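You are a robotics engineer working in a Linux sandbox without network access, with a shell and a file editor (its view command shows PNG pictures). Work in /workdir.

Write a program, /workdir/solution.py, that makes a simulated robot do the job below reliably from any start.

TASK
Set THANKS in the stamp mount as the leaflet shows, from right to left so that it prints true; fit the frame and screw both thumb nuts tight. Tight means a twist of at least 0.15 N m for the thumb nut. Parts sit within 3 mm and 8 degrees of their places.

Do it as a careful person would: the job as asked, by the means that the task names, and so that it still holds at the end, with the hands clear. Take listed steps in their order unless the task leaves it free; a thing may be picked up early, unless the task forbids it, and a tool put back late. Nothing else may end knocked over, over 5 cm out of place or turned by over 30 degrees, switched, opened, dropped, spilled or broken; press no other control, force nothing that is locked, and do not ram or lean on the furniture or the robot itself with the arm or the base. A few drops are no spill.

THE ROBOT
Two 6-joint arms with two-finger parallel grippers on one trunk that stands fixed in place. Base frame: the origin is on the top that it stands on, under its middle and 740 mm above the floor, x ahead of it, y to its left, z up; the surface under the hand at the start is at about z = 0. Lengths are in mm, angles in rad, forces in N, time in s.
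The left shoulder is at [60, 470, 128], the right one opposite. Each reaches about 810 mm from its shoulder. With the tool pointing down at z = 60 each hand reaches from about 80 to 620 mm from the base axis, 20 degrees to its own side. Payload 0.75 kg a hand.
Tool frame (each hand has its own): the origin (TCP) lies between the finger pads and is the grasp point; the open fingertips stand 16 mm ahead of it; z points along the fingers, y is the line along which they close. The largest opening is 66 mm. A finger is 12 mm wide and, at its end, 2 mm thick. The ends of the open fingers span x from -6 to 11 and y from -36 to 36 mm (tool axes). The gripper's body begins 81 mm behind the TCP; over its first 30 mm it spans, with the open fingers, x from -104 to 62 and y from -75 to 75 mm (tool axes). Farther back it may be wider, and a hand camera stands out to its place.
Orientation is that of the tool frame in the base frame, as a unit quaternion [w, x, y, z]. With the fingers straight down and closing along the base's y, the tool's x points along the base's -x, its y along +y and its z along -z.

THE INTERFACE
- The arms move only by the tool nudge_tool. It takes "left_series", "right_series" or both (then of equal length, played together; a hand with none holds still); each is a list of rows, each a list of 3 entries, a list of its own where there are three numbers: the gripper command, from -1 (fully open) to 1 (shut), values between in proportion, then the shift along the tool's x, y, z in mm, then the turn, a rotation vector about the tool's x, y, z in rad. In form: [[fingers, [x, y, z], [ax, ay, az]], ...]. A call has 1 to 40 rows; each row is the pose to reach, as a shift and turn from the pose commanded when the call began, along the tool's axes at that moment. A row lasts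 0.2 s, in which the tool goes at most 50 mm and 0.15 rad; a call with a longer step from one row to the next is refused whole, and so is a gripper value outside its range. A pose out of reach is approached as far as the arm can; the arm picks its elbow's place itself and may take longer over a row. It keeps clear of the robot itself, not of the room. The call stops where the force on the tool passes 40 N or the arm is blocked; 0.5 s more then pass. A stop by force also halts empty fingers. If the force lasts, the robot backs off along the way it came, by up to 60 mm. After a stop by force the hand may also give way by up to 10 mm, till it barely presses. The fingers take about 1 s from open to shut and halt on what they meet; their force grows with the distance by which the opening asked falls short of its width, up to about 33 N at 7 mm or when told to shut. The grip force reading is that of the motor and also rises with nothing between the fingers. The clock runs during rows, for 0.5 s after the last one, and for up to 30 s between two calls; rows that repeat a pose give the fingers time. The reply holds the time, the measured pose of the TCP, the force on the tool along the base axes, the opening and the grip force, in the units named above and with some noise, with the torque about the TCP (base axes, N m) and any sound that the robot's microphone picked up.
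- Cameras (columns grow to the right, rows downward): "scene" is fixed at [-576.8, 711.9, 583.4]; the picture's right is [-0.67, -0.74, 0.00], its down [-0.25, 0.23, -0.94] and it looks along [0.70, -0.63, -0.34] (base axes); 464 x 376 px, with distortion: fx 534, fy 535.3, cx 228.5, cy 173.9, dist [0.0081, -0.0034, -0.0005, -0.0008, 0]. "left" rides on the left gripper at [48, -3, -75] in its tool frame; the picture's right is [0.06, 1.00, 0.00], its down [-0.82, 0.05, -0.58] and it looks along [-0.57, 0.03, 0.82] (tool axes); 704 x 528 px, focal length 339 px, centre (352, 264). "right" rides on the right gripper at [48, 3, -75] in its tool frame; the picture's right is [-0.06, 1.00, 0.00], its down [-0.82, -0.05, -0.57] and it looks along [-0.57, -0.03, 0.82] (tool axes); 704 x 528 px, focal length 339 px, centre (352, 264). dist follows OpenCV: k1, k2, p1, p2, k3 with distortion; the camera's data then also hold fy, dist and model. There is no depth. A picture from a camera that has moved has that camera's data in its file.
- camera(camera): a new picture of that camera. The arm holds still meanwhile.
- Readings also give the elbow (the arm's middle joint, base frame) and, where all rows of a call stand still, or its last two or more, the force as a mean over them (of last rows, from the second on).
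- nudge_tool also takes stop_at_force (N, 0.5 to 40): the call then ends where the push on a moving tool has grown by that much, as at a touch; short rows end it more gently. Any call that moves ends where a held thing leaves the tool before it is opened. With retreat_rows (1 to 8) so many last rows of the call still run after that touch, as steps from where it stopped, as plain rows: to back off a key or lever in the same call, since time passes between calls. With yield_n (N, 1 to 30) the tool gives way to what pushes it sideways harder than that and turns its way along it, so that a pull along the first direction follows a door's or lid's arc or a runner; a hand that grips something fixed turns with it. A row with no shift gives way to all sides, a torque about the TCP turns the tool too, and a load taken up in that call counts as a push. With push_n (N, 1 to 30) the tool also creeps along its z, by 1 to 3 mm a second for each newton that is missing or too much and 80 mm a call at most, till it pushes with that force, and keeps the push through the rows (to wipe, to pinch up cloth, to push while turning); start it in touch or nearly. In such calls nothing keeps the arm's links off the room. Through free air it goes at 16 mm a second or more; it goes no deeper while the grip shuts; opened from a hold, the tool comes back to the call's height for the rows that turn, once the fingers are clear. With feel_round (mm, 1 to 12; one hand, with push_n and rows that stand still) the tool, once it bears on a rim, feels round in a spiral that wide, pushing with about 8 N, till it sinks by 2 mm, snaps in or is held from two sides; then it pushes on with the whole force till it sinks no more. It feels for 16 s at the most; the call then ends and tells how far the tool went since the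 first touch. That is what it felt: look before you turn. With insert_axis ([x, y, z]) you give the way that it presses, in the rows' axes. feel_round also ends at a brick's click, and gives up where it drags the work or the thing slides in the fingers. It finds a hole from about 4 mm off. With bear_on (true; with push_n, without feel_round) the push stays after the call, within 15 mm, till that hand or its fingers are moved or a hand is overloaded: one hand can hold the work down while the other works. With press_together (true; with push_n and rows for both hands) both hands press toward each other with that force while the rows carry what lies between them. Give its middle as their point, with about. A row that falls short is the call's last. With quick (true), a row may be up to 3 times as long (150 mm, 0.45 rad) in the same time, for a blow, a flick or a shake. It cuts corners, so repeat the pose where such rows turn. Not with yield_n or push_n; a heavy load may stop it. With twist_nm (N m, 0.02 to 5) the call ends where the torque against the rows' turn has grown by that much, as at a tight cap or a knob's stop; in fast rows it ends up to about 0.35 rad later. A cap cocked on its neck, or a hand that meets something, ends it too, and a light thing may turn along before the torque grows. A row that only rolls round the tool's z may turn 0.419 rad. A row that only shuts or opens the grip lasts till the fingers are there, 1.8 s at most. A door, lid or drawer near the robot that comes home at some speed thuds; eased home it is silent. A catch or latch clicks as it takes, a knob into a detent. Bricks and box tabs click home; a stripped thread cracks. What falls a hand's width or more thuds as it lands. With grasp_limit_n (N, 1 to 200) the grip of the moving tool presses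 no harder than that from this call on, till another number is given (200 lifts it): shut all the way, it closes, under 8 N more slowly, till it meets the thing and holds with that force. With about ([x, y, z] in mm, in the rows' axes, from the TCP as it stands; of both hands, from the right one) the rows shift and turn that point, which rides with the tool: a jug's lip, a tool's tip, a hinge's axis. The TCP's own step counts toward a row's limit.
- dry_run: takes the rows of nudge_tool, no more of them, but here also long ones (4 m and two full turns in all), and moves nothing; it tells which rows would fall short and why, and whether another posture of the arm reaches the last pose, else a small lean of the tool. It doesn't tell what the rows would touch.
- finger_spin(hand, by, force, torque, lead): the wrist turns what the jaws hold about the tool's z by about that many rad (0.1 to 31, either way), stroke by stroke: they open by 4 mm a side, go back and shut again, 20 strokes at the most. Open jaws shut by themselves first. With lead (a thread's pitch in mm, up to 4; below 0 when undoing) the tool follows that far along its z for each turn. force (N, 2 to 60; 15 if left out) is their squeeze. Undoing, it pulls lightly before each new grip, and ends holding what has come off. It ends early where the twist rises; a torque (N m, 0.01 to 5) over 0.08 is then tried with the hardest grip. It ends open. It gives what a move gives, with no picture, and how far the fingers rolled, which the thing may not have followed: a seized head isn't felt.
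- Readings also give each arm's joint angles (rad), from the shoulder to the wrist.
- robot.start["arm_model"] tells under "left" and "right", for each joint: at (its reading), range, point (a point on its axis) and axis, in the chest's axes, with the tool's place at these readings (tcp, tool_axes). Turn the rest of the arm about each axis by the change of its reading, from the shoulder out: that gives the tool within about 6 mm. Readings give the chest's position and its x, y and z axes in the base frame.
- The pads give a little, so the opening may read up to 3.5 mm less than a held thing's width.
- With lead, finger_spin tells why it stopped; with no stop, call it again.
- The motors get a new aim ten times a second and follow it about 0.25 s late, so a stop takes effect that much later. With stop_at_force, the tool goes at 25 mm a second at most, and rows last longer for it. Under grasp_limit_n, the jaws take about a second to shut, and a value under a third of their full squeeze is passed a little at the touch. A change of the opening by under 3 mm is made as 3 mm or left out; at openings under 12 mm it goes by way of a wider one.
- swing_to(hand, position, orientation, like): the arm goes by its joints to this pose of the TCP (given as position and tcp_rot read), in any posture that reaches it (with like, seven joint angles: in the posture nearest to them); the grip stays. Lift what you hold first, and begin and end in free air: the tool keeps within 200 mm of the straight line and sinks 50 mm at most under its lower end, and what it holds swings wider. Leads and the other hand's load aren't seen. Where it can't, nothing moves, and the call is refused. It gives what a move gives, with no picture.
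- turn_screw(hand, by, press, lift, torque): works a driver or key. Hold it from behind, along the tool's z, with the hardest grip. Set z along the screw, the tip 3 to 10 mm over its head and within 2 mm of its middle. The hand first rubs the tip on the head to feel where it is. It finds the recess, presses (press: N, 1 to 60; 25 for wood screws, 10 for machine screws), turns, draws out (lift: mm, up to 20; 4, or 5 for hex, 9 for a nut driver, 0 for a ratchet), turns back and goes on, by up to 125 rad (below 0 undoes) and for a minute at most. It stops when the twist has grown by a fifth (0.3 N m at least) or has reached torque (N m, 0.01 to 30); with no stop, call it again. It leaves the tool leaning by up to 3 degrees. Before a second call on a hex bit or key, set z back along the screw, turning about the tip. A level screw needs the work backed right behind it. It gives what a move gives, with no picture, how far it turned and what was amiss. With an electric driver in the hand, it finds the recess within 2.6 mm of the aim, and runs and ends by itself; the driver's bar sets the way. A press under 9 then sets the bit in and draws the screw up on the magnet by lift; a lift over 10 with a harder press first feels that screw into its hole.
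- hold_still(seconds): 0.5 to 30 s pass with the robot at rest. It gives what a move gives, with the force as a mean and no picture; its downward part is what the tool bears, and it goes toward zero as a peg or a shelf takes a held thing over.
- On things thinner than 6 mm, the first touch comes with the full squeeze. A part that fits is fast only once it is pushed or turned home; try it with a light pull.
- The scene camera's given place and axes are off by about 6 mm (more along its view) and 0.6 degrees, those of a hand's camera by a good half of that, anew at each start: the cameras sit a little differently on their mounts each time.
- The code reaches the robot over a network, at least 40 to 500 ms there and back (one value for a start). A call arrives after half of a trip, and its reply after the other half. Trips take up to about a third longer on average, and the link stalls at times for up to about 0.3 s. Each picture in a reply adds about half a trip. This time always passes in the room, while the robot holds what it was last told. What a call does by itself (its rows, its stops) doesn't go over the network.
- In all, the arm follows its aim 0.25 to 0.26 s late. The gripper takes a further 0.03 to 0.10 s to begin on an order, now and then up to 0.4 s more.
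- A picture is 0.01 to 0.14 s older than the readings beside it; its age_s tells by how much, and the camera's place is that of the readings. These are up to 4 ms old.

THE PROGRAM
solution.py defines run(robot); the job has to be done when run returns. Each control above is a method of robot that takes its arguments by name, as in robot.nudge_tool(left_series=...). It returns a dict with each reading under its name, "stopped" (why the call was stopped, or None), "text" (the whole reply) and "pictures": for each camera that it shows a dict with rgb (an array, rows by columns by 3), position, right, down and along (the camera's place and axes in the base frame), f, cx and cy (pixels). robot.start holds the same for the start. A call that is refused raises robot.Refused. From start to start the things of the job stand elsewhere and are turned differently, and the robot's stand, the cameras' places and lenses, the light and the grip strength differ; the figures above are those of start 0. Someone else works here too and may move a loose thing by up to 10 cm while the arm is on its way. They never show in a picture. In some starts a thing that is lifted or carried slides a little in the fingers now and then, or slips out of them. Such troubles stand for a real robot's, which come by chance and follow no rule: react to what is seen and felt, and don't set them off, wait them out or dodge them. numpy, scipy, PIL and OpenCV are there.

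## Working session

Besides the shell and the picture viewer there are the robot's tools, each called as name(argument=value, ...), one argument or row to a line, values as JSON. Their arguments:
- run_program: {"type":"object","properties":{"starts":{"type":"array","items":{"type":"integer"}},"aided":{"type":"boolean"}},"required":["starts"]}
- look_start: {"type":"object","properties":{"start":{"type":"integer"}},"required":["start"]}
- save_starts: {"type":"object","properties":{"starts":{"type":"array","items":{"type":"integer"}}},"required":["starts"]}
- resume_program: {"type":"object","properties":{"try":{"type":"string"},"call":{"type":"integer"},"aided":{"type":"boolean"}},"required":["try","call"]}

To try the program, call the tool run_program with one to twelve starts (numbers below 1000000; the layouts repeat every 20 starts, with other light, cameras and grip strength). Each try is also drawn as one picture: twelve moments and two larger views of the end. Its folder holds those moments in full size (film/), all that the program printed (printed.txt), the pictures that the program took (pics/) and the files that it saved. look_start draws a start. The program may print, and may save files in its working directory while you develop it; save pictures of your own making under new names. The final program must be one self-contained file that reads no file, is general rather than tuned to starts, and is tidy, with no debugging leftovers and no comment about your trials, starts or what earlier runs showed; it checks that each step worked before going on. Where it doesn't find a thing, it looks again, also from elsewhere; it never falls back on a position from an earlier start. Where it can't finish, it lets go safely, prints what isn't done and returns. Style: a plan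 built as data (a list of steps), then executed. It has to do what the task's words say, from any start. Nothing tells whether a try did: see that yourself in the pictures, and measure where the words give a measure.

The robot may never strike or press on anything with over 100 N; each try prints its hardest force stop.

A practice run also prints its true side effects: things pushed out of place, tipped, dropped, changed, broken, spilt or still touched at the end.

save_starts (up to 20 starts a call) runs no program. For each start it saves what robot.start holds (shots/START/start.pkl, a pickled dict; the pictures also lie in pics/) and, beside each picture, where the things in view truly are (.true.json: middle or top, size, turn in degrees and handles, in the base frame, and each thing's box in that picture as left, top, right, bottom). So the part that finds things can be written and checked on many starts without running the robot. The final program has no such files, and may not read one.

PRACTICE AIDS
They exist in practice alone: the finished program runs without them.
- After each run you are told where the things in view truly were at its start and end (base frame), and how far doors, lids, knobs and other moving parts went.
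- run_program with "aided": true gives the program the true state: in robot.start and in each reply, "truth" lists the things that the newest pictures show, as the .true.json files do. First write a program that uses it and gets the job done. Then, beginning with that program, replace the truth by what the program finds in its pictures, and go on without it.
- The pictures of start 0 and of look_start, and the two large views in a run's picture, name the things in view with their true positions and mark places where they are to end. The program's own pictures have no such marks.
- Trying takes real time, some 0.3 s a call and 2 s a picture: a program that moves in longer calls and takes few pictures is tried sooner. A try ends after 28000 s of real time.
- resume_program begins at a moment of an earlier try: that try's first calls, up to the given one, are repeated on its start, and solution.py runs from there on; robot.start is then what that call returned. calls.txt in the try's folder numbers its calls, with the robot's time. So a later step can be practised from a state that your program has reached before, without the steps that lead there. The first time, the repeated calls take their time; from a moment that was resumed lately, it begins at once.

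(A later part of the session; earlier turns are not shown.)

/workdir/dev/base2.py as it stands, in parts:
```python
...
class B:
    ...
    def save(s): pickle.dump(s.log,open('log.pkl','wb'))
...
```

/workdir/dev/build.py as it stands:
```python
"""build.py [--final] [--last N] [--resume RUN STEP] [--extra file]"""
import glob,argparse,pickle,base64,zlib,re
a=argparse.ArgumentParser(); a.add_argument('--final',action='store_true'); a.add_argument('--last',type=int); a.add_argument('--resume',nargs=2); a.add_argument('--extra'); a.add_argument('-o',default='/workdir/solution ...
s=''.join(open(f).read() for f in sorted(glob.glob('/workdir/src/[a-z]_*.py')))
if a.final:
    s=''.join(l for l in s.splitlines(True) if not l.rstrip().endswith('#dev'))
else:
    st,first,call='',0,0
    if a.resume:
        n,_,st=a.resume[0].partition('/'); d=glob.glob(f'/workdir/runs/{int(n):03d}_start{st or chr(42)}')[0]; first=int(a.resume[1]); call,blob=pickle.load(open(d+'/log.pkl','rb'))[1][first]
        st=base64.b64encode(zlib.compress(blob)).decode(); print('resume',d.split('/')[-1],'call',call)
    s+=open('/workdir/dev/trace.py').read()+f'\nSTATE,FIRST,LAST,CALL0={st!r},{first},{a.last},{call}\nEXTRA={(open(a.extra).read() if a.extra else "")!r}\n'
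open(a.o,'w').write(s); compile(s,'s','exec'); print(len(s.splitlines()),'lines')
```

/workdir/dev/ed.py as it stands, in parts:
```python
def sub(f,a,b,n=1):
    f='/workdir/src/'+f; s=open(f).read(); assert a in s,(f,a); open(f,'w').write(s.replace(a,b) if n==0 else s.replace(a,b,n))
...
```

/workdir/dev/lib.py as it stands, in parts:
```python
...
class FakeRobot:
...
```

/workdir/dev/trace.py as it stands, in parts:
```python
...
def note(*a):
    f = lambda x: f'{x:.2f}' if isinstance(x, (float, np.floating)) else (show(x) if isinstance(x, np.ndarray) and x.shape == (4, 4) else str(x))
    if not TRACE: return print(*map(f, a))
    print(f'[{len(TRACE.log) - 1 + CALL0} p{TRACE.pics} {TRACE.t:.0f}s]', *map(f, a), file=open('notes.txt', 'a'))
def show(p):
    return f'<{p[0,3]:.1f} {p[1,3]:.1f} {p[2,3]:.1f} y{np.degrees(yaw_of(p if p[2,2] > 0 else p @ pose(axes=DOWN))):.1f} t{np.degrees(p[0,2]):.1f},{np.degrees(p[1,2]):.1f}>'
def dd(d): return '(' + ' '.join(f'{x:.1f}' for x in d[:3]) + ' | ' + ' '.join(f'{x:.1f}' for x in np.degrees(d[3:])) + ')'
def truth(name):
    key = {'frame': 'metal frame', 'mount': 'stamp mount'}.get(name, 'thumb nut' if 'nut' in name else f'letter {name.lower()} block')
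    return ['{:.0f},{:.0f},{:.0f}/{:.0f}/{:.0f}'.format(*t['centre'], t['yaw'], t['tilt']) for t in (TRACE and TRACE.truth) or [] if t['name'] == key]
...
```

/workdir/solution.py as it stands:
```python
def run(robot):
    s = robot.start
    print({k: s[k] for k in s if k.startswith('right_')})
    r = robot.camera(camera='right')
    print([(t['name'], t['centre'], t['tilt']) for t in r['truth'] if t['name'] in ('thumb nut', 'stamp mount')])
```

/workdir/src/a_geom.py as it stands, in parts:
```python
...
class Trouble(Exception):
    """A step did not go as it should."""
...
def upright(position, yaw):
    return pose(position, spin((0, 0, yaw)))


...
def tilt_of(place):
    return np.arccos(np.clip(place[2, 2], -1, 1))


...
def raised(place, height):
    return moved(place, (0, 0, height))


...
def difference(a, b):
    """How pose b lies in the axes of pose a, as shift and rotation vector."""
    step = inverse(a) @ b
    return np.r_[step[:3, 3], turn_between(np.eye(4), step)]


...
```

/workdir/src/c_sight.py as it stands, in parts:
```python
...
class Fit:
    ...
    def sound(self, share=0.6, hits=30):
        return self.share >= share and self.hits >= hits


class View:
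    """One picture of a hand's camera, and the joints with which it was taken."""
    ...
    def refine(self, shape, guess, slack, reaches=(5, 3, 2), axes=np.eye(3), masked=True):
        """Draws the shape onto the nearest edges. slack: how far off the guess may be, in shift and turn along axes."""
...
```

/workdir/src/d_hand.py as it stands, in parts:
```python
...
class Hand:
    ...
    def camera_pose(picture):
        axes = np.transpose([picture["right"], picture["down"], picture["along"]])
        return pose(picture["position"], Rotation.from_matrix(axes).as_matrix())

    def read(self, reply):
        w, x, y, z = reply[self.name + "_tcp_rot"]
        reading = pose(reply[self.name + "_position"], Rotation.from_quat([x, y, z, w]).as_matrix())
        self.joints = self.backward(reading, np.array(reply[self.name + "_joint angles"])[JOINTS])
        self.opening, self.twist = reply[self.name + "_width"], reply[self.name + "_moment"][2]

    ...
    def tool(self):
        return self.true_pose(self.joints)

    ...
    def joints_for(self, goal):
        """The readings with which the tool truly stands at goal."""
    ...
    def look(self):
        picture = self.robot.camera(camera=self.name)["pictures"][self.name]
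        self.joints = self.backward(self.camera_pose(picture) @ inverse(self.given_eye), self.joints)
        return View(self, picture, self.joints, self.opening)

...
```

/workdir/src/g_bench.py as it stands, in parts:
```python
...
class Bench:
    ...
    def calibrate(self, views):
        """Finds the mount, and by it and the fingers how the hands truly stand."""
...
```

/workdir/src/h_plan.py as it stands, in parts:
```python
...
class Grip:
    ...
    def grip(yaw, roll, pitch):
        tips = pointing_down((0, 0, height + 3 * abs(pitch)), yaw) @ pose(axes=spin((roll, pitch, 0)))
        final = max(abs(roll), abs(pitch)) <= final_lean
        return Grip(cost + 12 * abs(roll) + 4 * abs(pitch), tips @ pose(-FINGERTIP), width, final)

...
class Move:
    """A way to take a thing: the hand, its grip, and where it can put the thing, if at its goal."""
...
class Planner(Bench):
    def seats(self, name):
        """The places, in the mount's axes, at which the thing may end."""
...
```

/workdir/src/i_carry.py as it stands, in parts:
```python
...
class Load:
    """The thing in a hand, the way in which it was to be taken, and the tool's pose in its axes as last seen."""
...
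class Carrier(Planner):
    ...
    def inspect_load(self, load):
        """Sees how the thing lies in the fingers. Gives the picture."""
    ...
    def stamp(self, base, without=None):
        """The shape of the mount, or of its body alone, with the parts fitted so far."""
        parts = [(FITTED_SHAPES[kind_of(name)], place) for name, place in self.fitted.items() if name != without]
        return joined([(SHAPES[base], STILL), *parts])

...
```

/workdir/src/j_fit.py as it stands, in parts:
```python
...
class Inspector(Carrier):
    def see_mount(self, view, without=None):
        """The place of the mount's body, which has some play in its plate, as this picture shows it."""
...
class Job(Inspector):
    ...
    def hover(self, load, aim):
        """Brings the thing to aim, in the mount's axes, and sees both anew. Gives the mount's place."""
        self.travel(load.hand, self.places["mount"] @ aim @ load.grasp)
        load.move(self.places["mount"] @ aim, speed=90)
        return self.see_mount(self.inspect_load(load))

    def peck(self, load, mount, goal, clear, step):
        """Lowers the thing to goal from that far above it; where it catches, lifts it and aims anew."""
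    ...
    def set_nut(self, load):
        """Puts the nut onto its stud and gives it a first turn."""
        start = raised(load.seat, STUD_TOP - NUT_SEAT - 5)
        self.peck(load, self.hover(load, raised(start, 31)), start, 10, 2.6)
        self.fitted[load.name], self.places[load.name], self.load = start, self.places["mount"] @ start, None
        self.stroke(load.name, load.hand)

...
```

save_starts(
  starts=[500],
)

```text
shots/500: start.pkl, pics/000_scene.true.json, pics/000_right.true.json, pics/000_left.true.json
```

```bash
cd /workdir && python3 dev/build.py --final; ls runs/029_start500/pics | tail -4; cat runs/028_start500/pics/388_right.json; python3 - <<'E'
from PIL import Image,ImageDraw
import glob
fs=['runs/028_start500/pics/383_right.png','runs/028_start500/pics/388_right.png',sorted(glob.glob('runs/029_start500/pics/*_right.png'))[-1]]
m=Image.new('RGB',(1800,800))
for k,f in enumerate(fs):
    m.paste(Image.open(f).convert('RGB').crop((250,80,450,346)).resize((600,800),Image.BICUBIC),(k*600,0))
m.save('/tmp/m.png')
E
```

```text
1695 lines
394_right.json
394_right.png
{"position": [325.3, -200.2, 137.4], "right": [-0.9975, 0.0534, -0.0478], "down": [0.014, 0.7996, 0.6004], "along": [0.0703, 0.5982, -0.7984], "f": 339.0, "cx": 352.0, "cy": 264.0, "age_s": 0.102}
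```

View /tmp/m.png

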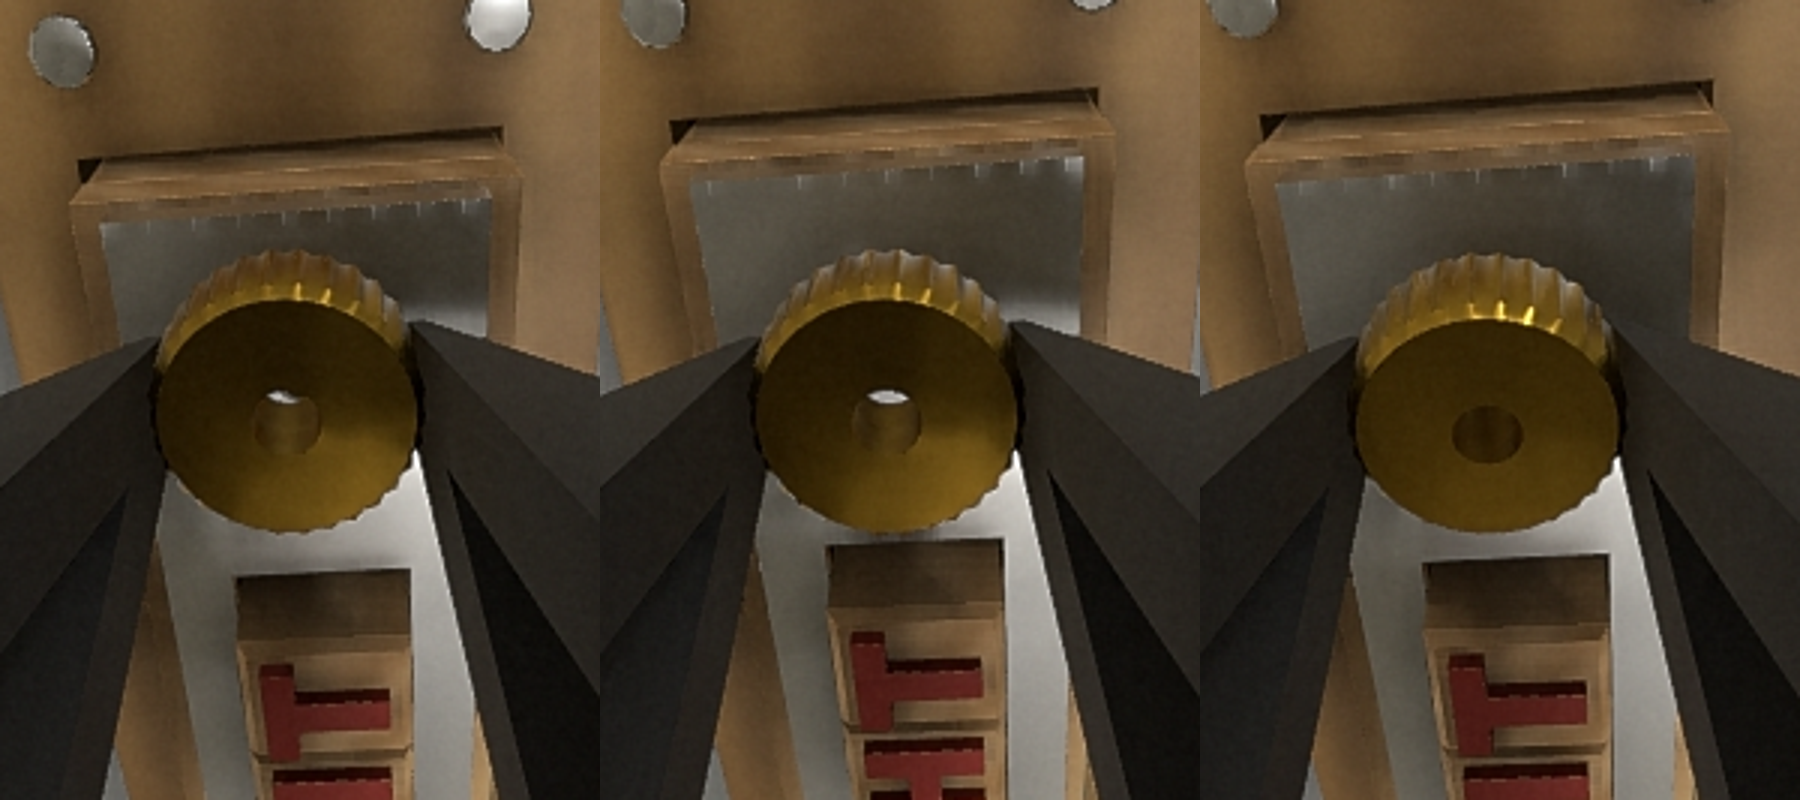

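```bash
cd /workdir && cat > dev/offline.py <<'E'
exec(open('/workdir/dev/lib.py').read())
def pic(f):
    d=json.load(open(f[:-3]+'json')); d['rgb']=np.array(Image.open(f).convert('RGB')); return d
def view_of(job,f,opening=66.0):
    name=f.split('_')[-1][:-4]; h=[h for h in job.hands if h.name==name][0]; p=pic(f)
    goal=h.camera_pose(p)@inverse(h.given_eye); off,h.offsets=h.offsets,np.zeros(6); j=h.joints_for(goal); h.offsets=off
    h.joints=j; h.opening=opening; return View(h,p,j,opening)
def surveyed(run,start):
    job=Job(FakeRobot(pickle.load(open(f'/workdir/shots/{start}/start.pkl','rb'))))
    fs=[f for f in sorted(glob.glob(f'/workdir/runs/{run:03d}_start{start}/pics/*.png')) if not f.split('/')[-1].startswith('000')]
    views=[view_of(job,f) for f in fs[:13]]; job.calibrate(views); return job
E
cat > /tmp/t1.py <<'E'
exec(open('/workdir/dev/offline.py').read())
job=surveyed(28,500); print(show(job.places['mount']))
for n in (*WORD,'frame'): job.fitted[n]=job.seats(n)[0]
job.fitted['first nut']=upright((0,92,NUT_SEAT),0); job.places['first nut']=job.places['mount']@job.fitted['first nut']
h=job.hands[1]; grip=GRIPS['nut'][0]
load=Load('second nut',Move(0,h,grip,None),grip.grasp)
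for f in ['028_start500/pics/380','028_start500/pics/383','028_start500/pics/388','029_start500/pics/394','028_start500/pics/465','028_start500/pics/467','028_start500/pics/474','028_start500/pics/480']:
    v=view_of(job,f'/workdir/runs/{f}_right.png',24.4); h.look=lambda: v
    if f.endswith('465'): load.grasp=grip.grasp
    before=load.place
    v.covers=[(job.stamp('mount'),job.places['mount'])]
    fr=v.refine(SHAPES['nut'],before,(3,1.5,2,0.01,0.15,0.002),(8,5,3,2,2),v.tool[:3,:3])
    try: job.inspect_load(load)
    except Trouble as e: print(e); v.covers=[(SHAPES['nut'],fr.place)]
    m=job.see_mount(v)
    print(f[-3:],'nut',show(inverse(m)@load.place),'before',show(inverse(m)@before),'free',show(inverse(m)@fr.place),fr.hits,fr.share, 'grasp',dd(difference(STILL,load.grasp))[:22])
E
python3 /tmp/t1.py
```

```text
mount <335.3 -75.0 0.0 y-1.0 t0.0,0.0> [] 8 13
left [ 18.  -3.   2.  -3. -44.  -1.] (-3.4 -2.5 -2.4 | 0.0 0.1 0.1) [np.float64(0.2), np.float64(0.2), np.float64(0.4), np.float64(0.3), np.float64(1.0), np.float64(0.6), np.float64(1.3), np.float64(0.7), np.float64(1.8)]
right [-23.   5.  -2.  10.  41.  11.] (1.7 2.3 -3.3 | -0.0 -0.3 -0.1) [np.float64(0.7), np.float64(0.8), np.float64(0.7), np.float64(0.6), np.float64(1.1), np.float64(0.6), np.float64(1.2), np.float64(0.8), np.float64(1.3), np.float64(1.9), np.float64(1.8), np.float64(1.8)]
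<335.3 -75.0 0.0 y-1.0 t0.0,0.0>
held second nut (0.4 -0.0 0.5 | 0.0 0.3 -0.0) 56 0.81 <334.1 -168.0 62.8 y88.4 t0.0,0.4> [] 24.40
mount (-0.5 0.9 -0.5 | -0.1 -0.4 -0.5) 587 0.83
380 nut <2.2 -93.9 63.2 y89.9 t0.4,0.3> before <2.1 -94.3 62.7 y89.9 t0.4,0.0> free <2.1 -93.9 63.1 y89.9 t0.5,0.6> 55 0.7971014492753623 grasp (2.9 0.0 17.7 | -0.0 1
held second nut (-0.1 0.0 0.3 | 0.0 0.0 0.0) 63 0.91 <333.2 -168.7 43.2 y88.0 t-0.4,0.4> [] 24.40
mount (-0.5 1.2 -0.7 | -0.0 -0.3 -0.5) 577 0.83
383 nut <1.2 -94.9 43.9 y89.6 t-0.1,0.4> before <1.2 -94.8 43.6 y89.6 t-0.2,0.4> free <1.2 -94.8 43.8 y89.6 t0.1,0.3> 59 0.855072463768116 grasp (3.0 0.0 17.4 | 0.0 17
held second nut (0.0 0.0 -0.1 | 0.0 -0.1 0.0) 58 0.84 <332.8 -164.5 45.2 y88.1 t-0.7,0.2> [] 24.40
mount (-0.2 1.3 -0.1 | -0.1 -0.4 -0.5) 592 0.84
388 nut <0.4 -90.9 45.1 y89.6 t-0.2,0.1> before <0.4 -90.9 45.2 y89.6 t-0.3,0.1> free <0.4 -90.8 45.1 y89.6 t-0.1,0.0> 58 0.8405797101449275 grasp (3.0 0.0 17.5 | 0.0 17
held second nut (2.0 -0.1 -2.0 | 0.0 0.8 -0.0) 41 0.59 <333.4 -160.9 36.1 y88.1 t-0.8,0.6> [] 24.40
mount (-0.3 1.4 -0.6 | -0.0 -0.4 -0.4) 571 0.82
394 nut <0.7 -87.2 36.8 y89.5 t-0.5,0.5> before <0.6 -89.2 38.8 y89.5 t-0.5,-0.3> free <0.6 -89.8 39.5 y89.4 t-0.5,6.9> 67 0.9852941176470589 grasp (0.7 0.1 19.5 | -0.0 1
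held second nut (-0.3 -0.1 -0.1 | -0.0 0.1 0.0) 63 0.90 <334.9 -168.2 64.7 y88.6 t-0.3,0.2> [] 24.40
mount (0.5 -0.3 -0.4 | -0.1 -0.4 0.0) 587 0.82
465 nut <1.1 -93.0 64.9 y89.6 t0.1,0.1> before <1.0 -92.8 65.0 y89.6 t0.1,-0.0> free <1.1 -93.2 65.1 y89.6 t0.0,0.4> 63 0.9 grasp (3.6 0.1 18.3 | 0.0 17
held second nut (-0.1 0.1 0.2 | 0.1 -0.0 0.0) 63 0.90 <334.8 -169.8 43.6 y88.5 t-0.2,0.5> [] 24.40
mount (0.5 -0.1 -0.7 | -0.1 -0.3 -0.0) 588 0.84
467 nut <0.9 -94.8 44.1 y89.6 t0.1,0.5> before <1.0 -94.7 43.9 y89.6 t0.0,0.5> free <0.9 -94.8 44.3 y89.6 t0.3,0.5> 64 0.9142857142857143 grasp (3.7 -0.0 18.0 | 0.0 1
held second nut (-0.3 -0.0 1.1 | 0.0 -0.5 0.0) 56 0.81 <335.7 -167.0 45.2 y89.0 t-0.6,-0.5> [] 24.40
mount (0.7 0.0 -0.5 | -0.1 -0.4 -0.0) 583 0.83
474 nut <1.6 -92.0 45.6 y90.0 t-0.2,-0.6> before <1.5 -91.7 44.5 y90.0 t-0.2,-0.1> free <1.5 -92.0 45.8 y90.0 t0.0,-0.9> 57 0.8260869565217391 grasp (4.2 0.1 16.9 | -0.0 -
held second nut (0.1 -0.0 -0.1 | 0.0 -0.3 0.0) 60 0.87 <334.2 -166.0 44.3 y88.8 t-0.4,-0.3> [] 24.40
mount (0.6 0.1 -0.1 | -0.1 -0.4 0.0) 570 0.81
480 nut <0.1 -91.1 44.3 y89.8 t-0.1,-0.4> before <0.1 -91.3 44.5 y89.8 t-0.1,-0.1> free <0.1 -91.2 44.6 y89.8 t0.1,-0.6> 60 0.8695652173913043 grasp (4.1 0.1 17.1 | -0.0 -
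```

```bash
cd /workdir && grep -n "#dev" src/i_carry.py src/d_hand.py | cut -c1-230; awk '/STEP.*fit first nut/,/STEP.*tighten first/' runs/027_start417/notes.txt | cut -c1-210 | head -70
```

```text
src/i_carry.py:56:        note('spot', name, fit.place, fit.hits, fit.share, there, truth(name))  #dev
src/i_carry.py:75:            note('approach', name, move.hand.name, move.cost, known @ move.grip.grasp, 'direct' if move.seat is not None else 'relay')  #dev
src/i_carry.py:134:            note('fallen', name, len(views), len(strays), fit.place, fit.hits, fit.share, carry(fit.place, 14 * UP), truth(name))  #dev
src/i_carry.py:148:        note('take', name, dd(error), hand.opening, TRACE.last[hand.name + '_grasp_force'])  #dev
src/i_carry.py:160:        note('held', load.name, dd(difference(guess, fit.place)), fit.hits, fit.share, fit.place, truth(load.name), load.hand.opening)  #dev
src/i_carry.py:181:            note('  lower', dd(difference(place, load.place)), force(load.hand)[0], truth(load.name))  #dev
src/i_carry.py:199:        note('relay', place, place @ load.grasp)  #dev
src/d_hand.py:190:                note('  deeper', short, deeper, dd(difference(goal, self.tool)))  #dev
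src/d_hand.py:194:            note('settle off', dd(error))  #dev
[189 p44 343s] ==== STEP 9 fit first nut
[189 p44 343s] approach first nut left 1.20 <417.8 27.3 17.4 y0.0 t0.0,-0.3> relay
[193 p45 354s] spot first nut <414.1 26.9 0.5 y-0.0 t-0.1,0.1> 70 0.80 True ['411,28,6/-103/0', '458,-302,6/23/0']
[195 p45 358s] settle off (0.6 0.9 1.9 | 0.0 0.1 -0.1)
[198 p45 363s]   deeper 1.65 1.15 (-0.7 0.1 0.1 | -0.1 0.1 0.0)
[199 p45 364s] take first nut (-0.7 0.1 0.1 | -0.1 0.1 0.0) 24.30 32.90
[199 p45 364s] relay <288.0 20.0 0.0 y0.0 t0.0,0.0> <292.1 20.1 18.1 y-0.0 t-0.1,0.1>
[203 p46 370s] held first nut (0.1 0.1 1.1 | -0.0 -0.0 -0.0) 60 0.87 <288.2 21.0 32.9 y-0.1 t-0.1,-0.1> ['285,21,39/-103/0', '458,-302,6/23/0'] 24.30
[205 p46 374s]   lower (0.7 0.0 2.7 | -0.2 -0.1 0.1) [1.8, -2.7, 2.9] ['286,20,9/-103/0', '458,-302,6/23/0']
[206 p46 375s]   lower (0.4 -0.2 0.6 | -0.2 -0.1 0.1) [1.5, -1.8, 4.0] ['286,20,7/-103/0', '458,-302,6/23/0']
[208 p46 379s] approach first nut right 0.00 <291.8 19.8 18.2 y0.1 t0.0,0.0> direct
[212 p47 387s] spot first nut <289.5 20.6 -0.1 y-0.0 t0.1,-0.1> 70 0.80 True ['287,20,6/-103/0', '458,-302,6/23/0']
[214 p47 392s] settle off (-0.3 -0.1 1.8 | 0.1 0.2 0.1)
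[217 p47 396s] take first nut (0.3 -0.0 -1.4 | -0.1 -0.1 -0.0) 24.30 33.00
[221 p48 403s] held first nut (0.4 0.0 0.2 | 0.0 0.1 0.0) 63 0.88 <338.0 -79.3 63.6 y89.9 t-0.1,0.0> ['335,-80,71/-14/0', '458,-302,6/23/0'] 24.30
[221 p48 403s] mount (0.7 -0.8 -1.0 | 0.0 -0.1 -0.0) 107 0.76
[223 p49 406s] held first nut (-0.1 -0.0 0.1 | 0.0 0.3 0.0) 64 0.89 <339.6 -80.5 42.2 y89.8 t-0.1,0.3> ['337,-81,49/-14/0', '458,-302,6/23/0'] 24.30
[223 p49 406s] mount (0.6 -1.0 -1.0 | 0.0 -0.1 -0.1) 95 0.78
[224 p49 409s]   lower (-0.6 -0.6 4.8 | 0.0 0.2 -0.1) [3.5, 5.7, 12.2] ['337,-80,46/-14/0', '458,-302,6/23/0']
[225 p49 411s]   lower (-0.3 -0.9 4.7 | -0.1 -0.1 -0.1) [3.4, 5.5, 14.6] ['337,-80,46/-14/0', '458,-302,6/23/0']
[226 p49 412s]   lower (-0.0 -1.0 4.7 | -0.3 -0.3 -0.2) [2.5, 4.7, 16.7] ['337,-80,46/-14/1', '458,-302,6/23/0']
[228 p50 413s] held first nut (-0.0 -0.0 0.0 | 0.0 0.2 0.0) 66 0.92 <338.6 -79.4 42.7 y89.7 t-0.3,0.1> ['336,-80,49/-14/0', '458,-302,6/23/0'] 24.30
[228 p50 413s] mount (0.5 -0.6 -0.9 | 0.1 -0.1 -0.1) 93 0.75
[229 p50 416s]   lower (-0.5 1.7 4.7 | 0.1 -0.2 0.4) [0.1, 0.0, 7.6] ['334,-80,46/-14/0', '458,-302,6/23/0']
[230 p50 418s]   lower (-0.4 1.6 4.7 | 0.1 -0.2 0.4) [-1.0, 0.0, 11.1] ['334,-80,46/-14/1', '458,-302,6/23/0']
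[231 p50 419s]   lower (-0.3 1.6 4.6 | 0.1 -0.2 0.4) [-0.6, -0.9, 13.4] ['334,-80,46/-14/1', '458,-302,6/23/0']
[233 p51 420s] held first nut (-0.1 -0.0 0.2 | 0.0 0.1 0.0) 65 0.92 <341.3 -78.8 44.0 y89.8 t-0.5,0.1> ['339,-79,50/-14/1', '458,-302,6/23/0'] 24.30
[233 p51 420s] mount (0.4 -0.4 -0.8 | 0.0 -0.1 -0.1) 97 0.81
[234 p51 423s]   lower (-1.4 -1.9 5.3 | -0.3 0.1 -0.0) [0.6, 2.2, 3.4] ['339,-79,47/-14/1', '458,-302,6/23/0']
[235 p51 425s]   lower (-1.3 -2.0 4.8 | -0.2 0.1 -0.0) [2.2, 4.5, 15.3] ['339,-79,46/-14/1', '458,-302,6/23/0']
[236 p51 426s]   lower (-1.1 -2.3 4.8 | -0.4 -0.1 -0.2) [2.0, 3.9, 16.8] ['339,-79,46/-14/1', '458,-302,6/23/0']
[238 p52 428s] held first nut (-0.0 -0.0 0.1 | 0.0 0.1 0.0) 63 0.89 <337.3 -76.8 45.9 y89.7 t-0.1,-0.1> ['334,-77,53/-14/1', '458,-302,6/23/0'] 24.30
[238 p52 428s] mount (0.5 -0.3 -1.0 | 0.0 -0.1 -0.2) 91 0.79
[239 p52 430s]   lower (3.1 -0.2 9.7 | -0.1 -0.2 0.2) [-6.2, -9.1, -0.2] ['335,-76,51/-14/1', '458,-302,6/23/0']
[240 p52 431s]   lower (1.2 1.2 5.3 | 0.1 -0.0 0.2) [2.0, 2.3, 6.9] ['334,-78,46/-14/1', '458,-302,6/23/0']
[241 p52 433s]   lower (1.2 1.1 5.2 | -0.0 -0.3 0.2) [4.6, 7.4, 13.3] ['334,-78,46/-14/1', '458,-302,6/23/0']
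[242 p52 434s]   lower (1.6 1.0 5.0 | -0.1 -0.4 0.2) [2.9, 6.4, 15.2] ['334,-77,46/-14/1', '458,-302,6/23/0']
[244 p53 436s] held first nut (-0.0 0.1 -0.0 | -0.0 0.4 0.0) 62 0.87 <340.7 -79.9 44.2 y89.8 t-0.4,0.4> ['338,-80,51/-14/1', '458,-302,6/23/0'] 24.30
[244 p53 436s] mount (0.5 -0.7 -0.8 | -0.2 -0.0 -0.0) 95 0.78
[245 p53 438s]   lower (-0.8 -0.6 9.0 | 0.1 -0.1 0.0) [7.7, 12.3, -1.4] ['338,-81,50/-14/0', '458,-302,6/23/0']
[246 p53 440s]   lower (-0.9 -0.5 5.2 | 0.1 -0.1 -0.0) [1.8, 2.2, 9.1] ['338,-81,46/-14/0', '458,-302,6/23/0']
[247 p53 441s]   lower (-0.7 -0.5 5.1 | -0.0 -0.2 -0.0) [1.4, 3.2, 15.1] ['338,-81,46/-14/0', '458,-302,6/23/0']
[248 p53 442s]   lower (-0.5 -0.6 5.1 | -0.1 -0.2 0.1) [2.4, 3.0, 15.4] ['338,-81,46/-14/0', '458,-302,6/23/0']
[250 p54 444s] held first nut (-0.1 -0.0 0.1 | -0.0 0.2 -0.0) 66 0.93 <338.5 -78.7 44.6 y89.8 t-0.5,0.5> ['336,-79,51/-14/1', '458,-302,6/23/0'] 24.30
[250 p54 444s] mount (0.5 0.1 -1.0 | 0.1 -0.2 -0.1) 97 0.78
[251 p54 447s]   lower (0.1 1.1 8.0 | -0.0 -0.0 0.2) [8.3, 12.6, -1.1] ['334,-79,49/-14/1', '458,-302,6/23/0']
[252 p54 448s]   lower (0.4 0.7 5.1 | -0.1 -0.1 0.1) [1.6, 2.0, 8.8] ['334,-78,46/-14/1', '458,-302,6/23/0']
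[253 p54 449s]   lower (0.5 0.7 5.0 | -0.1 -0.1 -0.0) [2.1, 2.1, 13.2] ['334,-78,46/-14/1', '458,-302,6/23/0']
[254 p54 450s]   lower (0.9 0.5 5.0 | -0.2 -0.2 -0.0) [1.7, 2.0, 13.3] ['334,-78,46/-14/1', '458,-302,6/23/0']
[256 p55 452s] held first nut (-0.1 -0.0 0.1 | -0.0 0.2 -0.0) 65 0.93 <339.5 -78.9 43.5 y89.7 t-0.5,-0.1> ['337,-79,50/-14/1', '458,-302,6/23/0'] 24.30
[256 p55 452s] mount (0.6 0.1 -0.9 | 0.1 -0.1 -0.1) 94 0.77
[257 p55 455s]   lower (0.3 0.2 4.3 | 0.3 -0.2 0.1) [0.4, 2.4, 3.1] ['336,-79,45/-14/1', '458,-302,6/23/0']
[258 p55 456s]   lower (0.7 0.6 0.2 | 0.2 -0.0 0.2) [2.2, 3.1, 8.1] ['336,-79,41/-14/0', '458,-302,6/23/0']
[260 p55 465s] stroke 3.18 <338.9 -80.5 52.2 y-92.8 t-0.1,2.0> 24.30 ([3.7, 6.6, 4.3], [0.15, -0.15, 0.04]) 34.59 ['336,-78,41/162/0', '458,-302,6/23/0'] ['336,-170,20/-90/0']
[261 p55 467s] ==== STEP 10 tighten first nut
```

```bash
cd /workdir && python3 - <<'E'
exec(open('/workdir/dev/ed.py').read())
sub('j_fit.py','''        """Puts the nut onto its stud and gives it a first turn."""
        start = raised(load.seat, STUD_TOP - NUT_SEAT - 5)
        self.peck(load, self.hover(load, raised(start, 31)), start, 10, 2.6)
''','''        """Puts the nut onto its stud, sees that it has not just tipped in the fingers, and gives it a first turn."""
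        start = raised(load.seat, STUD_TOP - NUT_SEAT - 5)
        mount = self.peck(load, self.hover(load, raised(start, 31)), start, 10, 2.6)
        view, slack = load.hand.look(), (3, 1.5, 2, 0.01, 0.15, 0.002)
        fit = view.refine(SHAPES["nut"], load.place, slack, (8, 5, 3, 2, 2), view.tool[:3, :3])
        tipping, height = tilt_of(inverse(load.place) @ fit.place), (inverse(mount) @ fit.place)[2, 3]
        note('on stud', inverse(mount) @ fit.place, np.degrees(tipping), fit.hits, fit.share, truth(load.name))  #dev
        if not fit.sound(0.5) or tipping > 0.07 or height > STUD_TOP - 1.5:
            raise Trouble(f"{load.name} is not seen level on its stud")
''')
E
python3 dev/build.py --final && python3 dev/lint.py && python3 dev/build.py
```

```text
1700 lines
once: []
attrs never read set()
non-ascii set()
1786 lines
```

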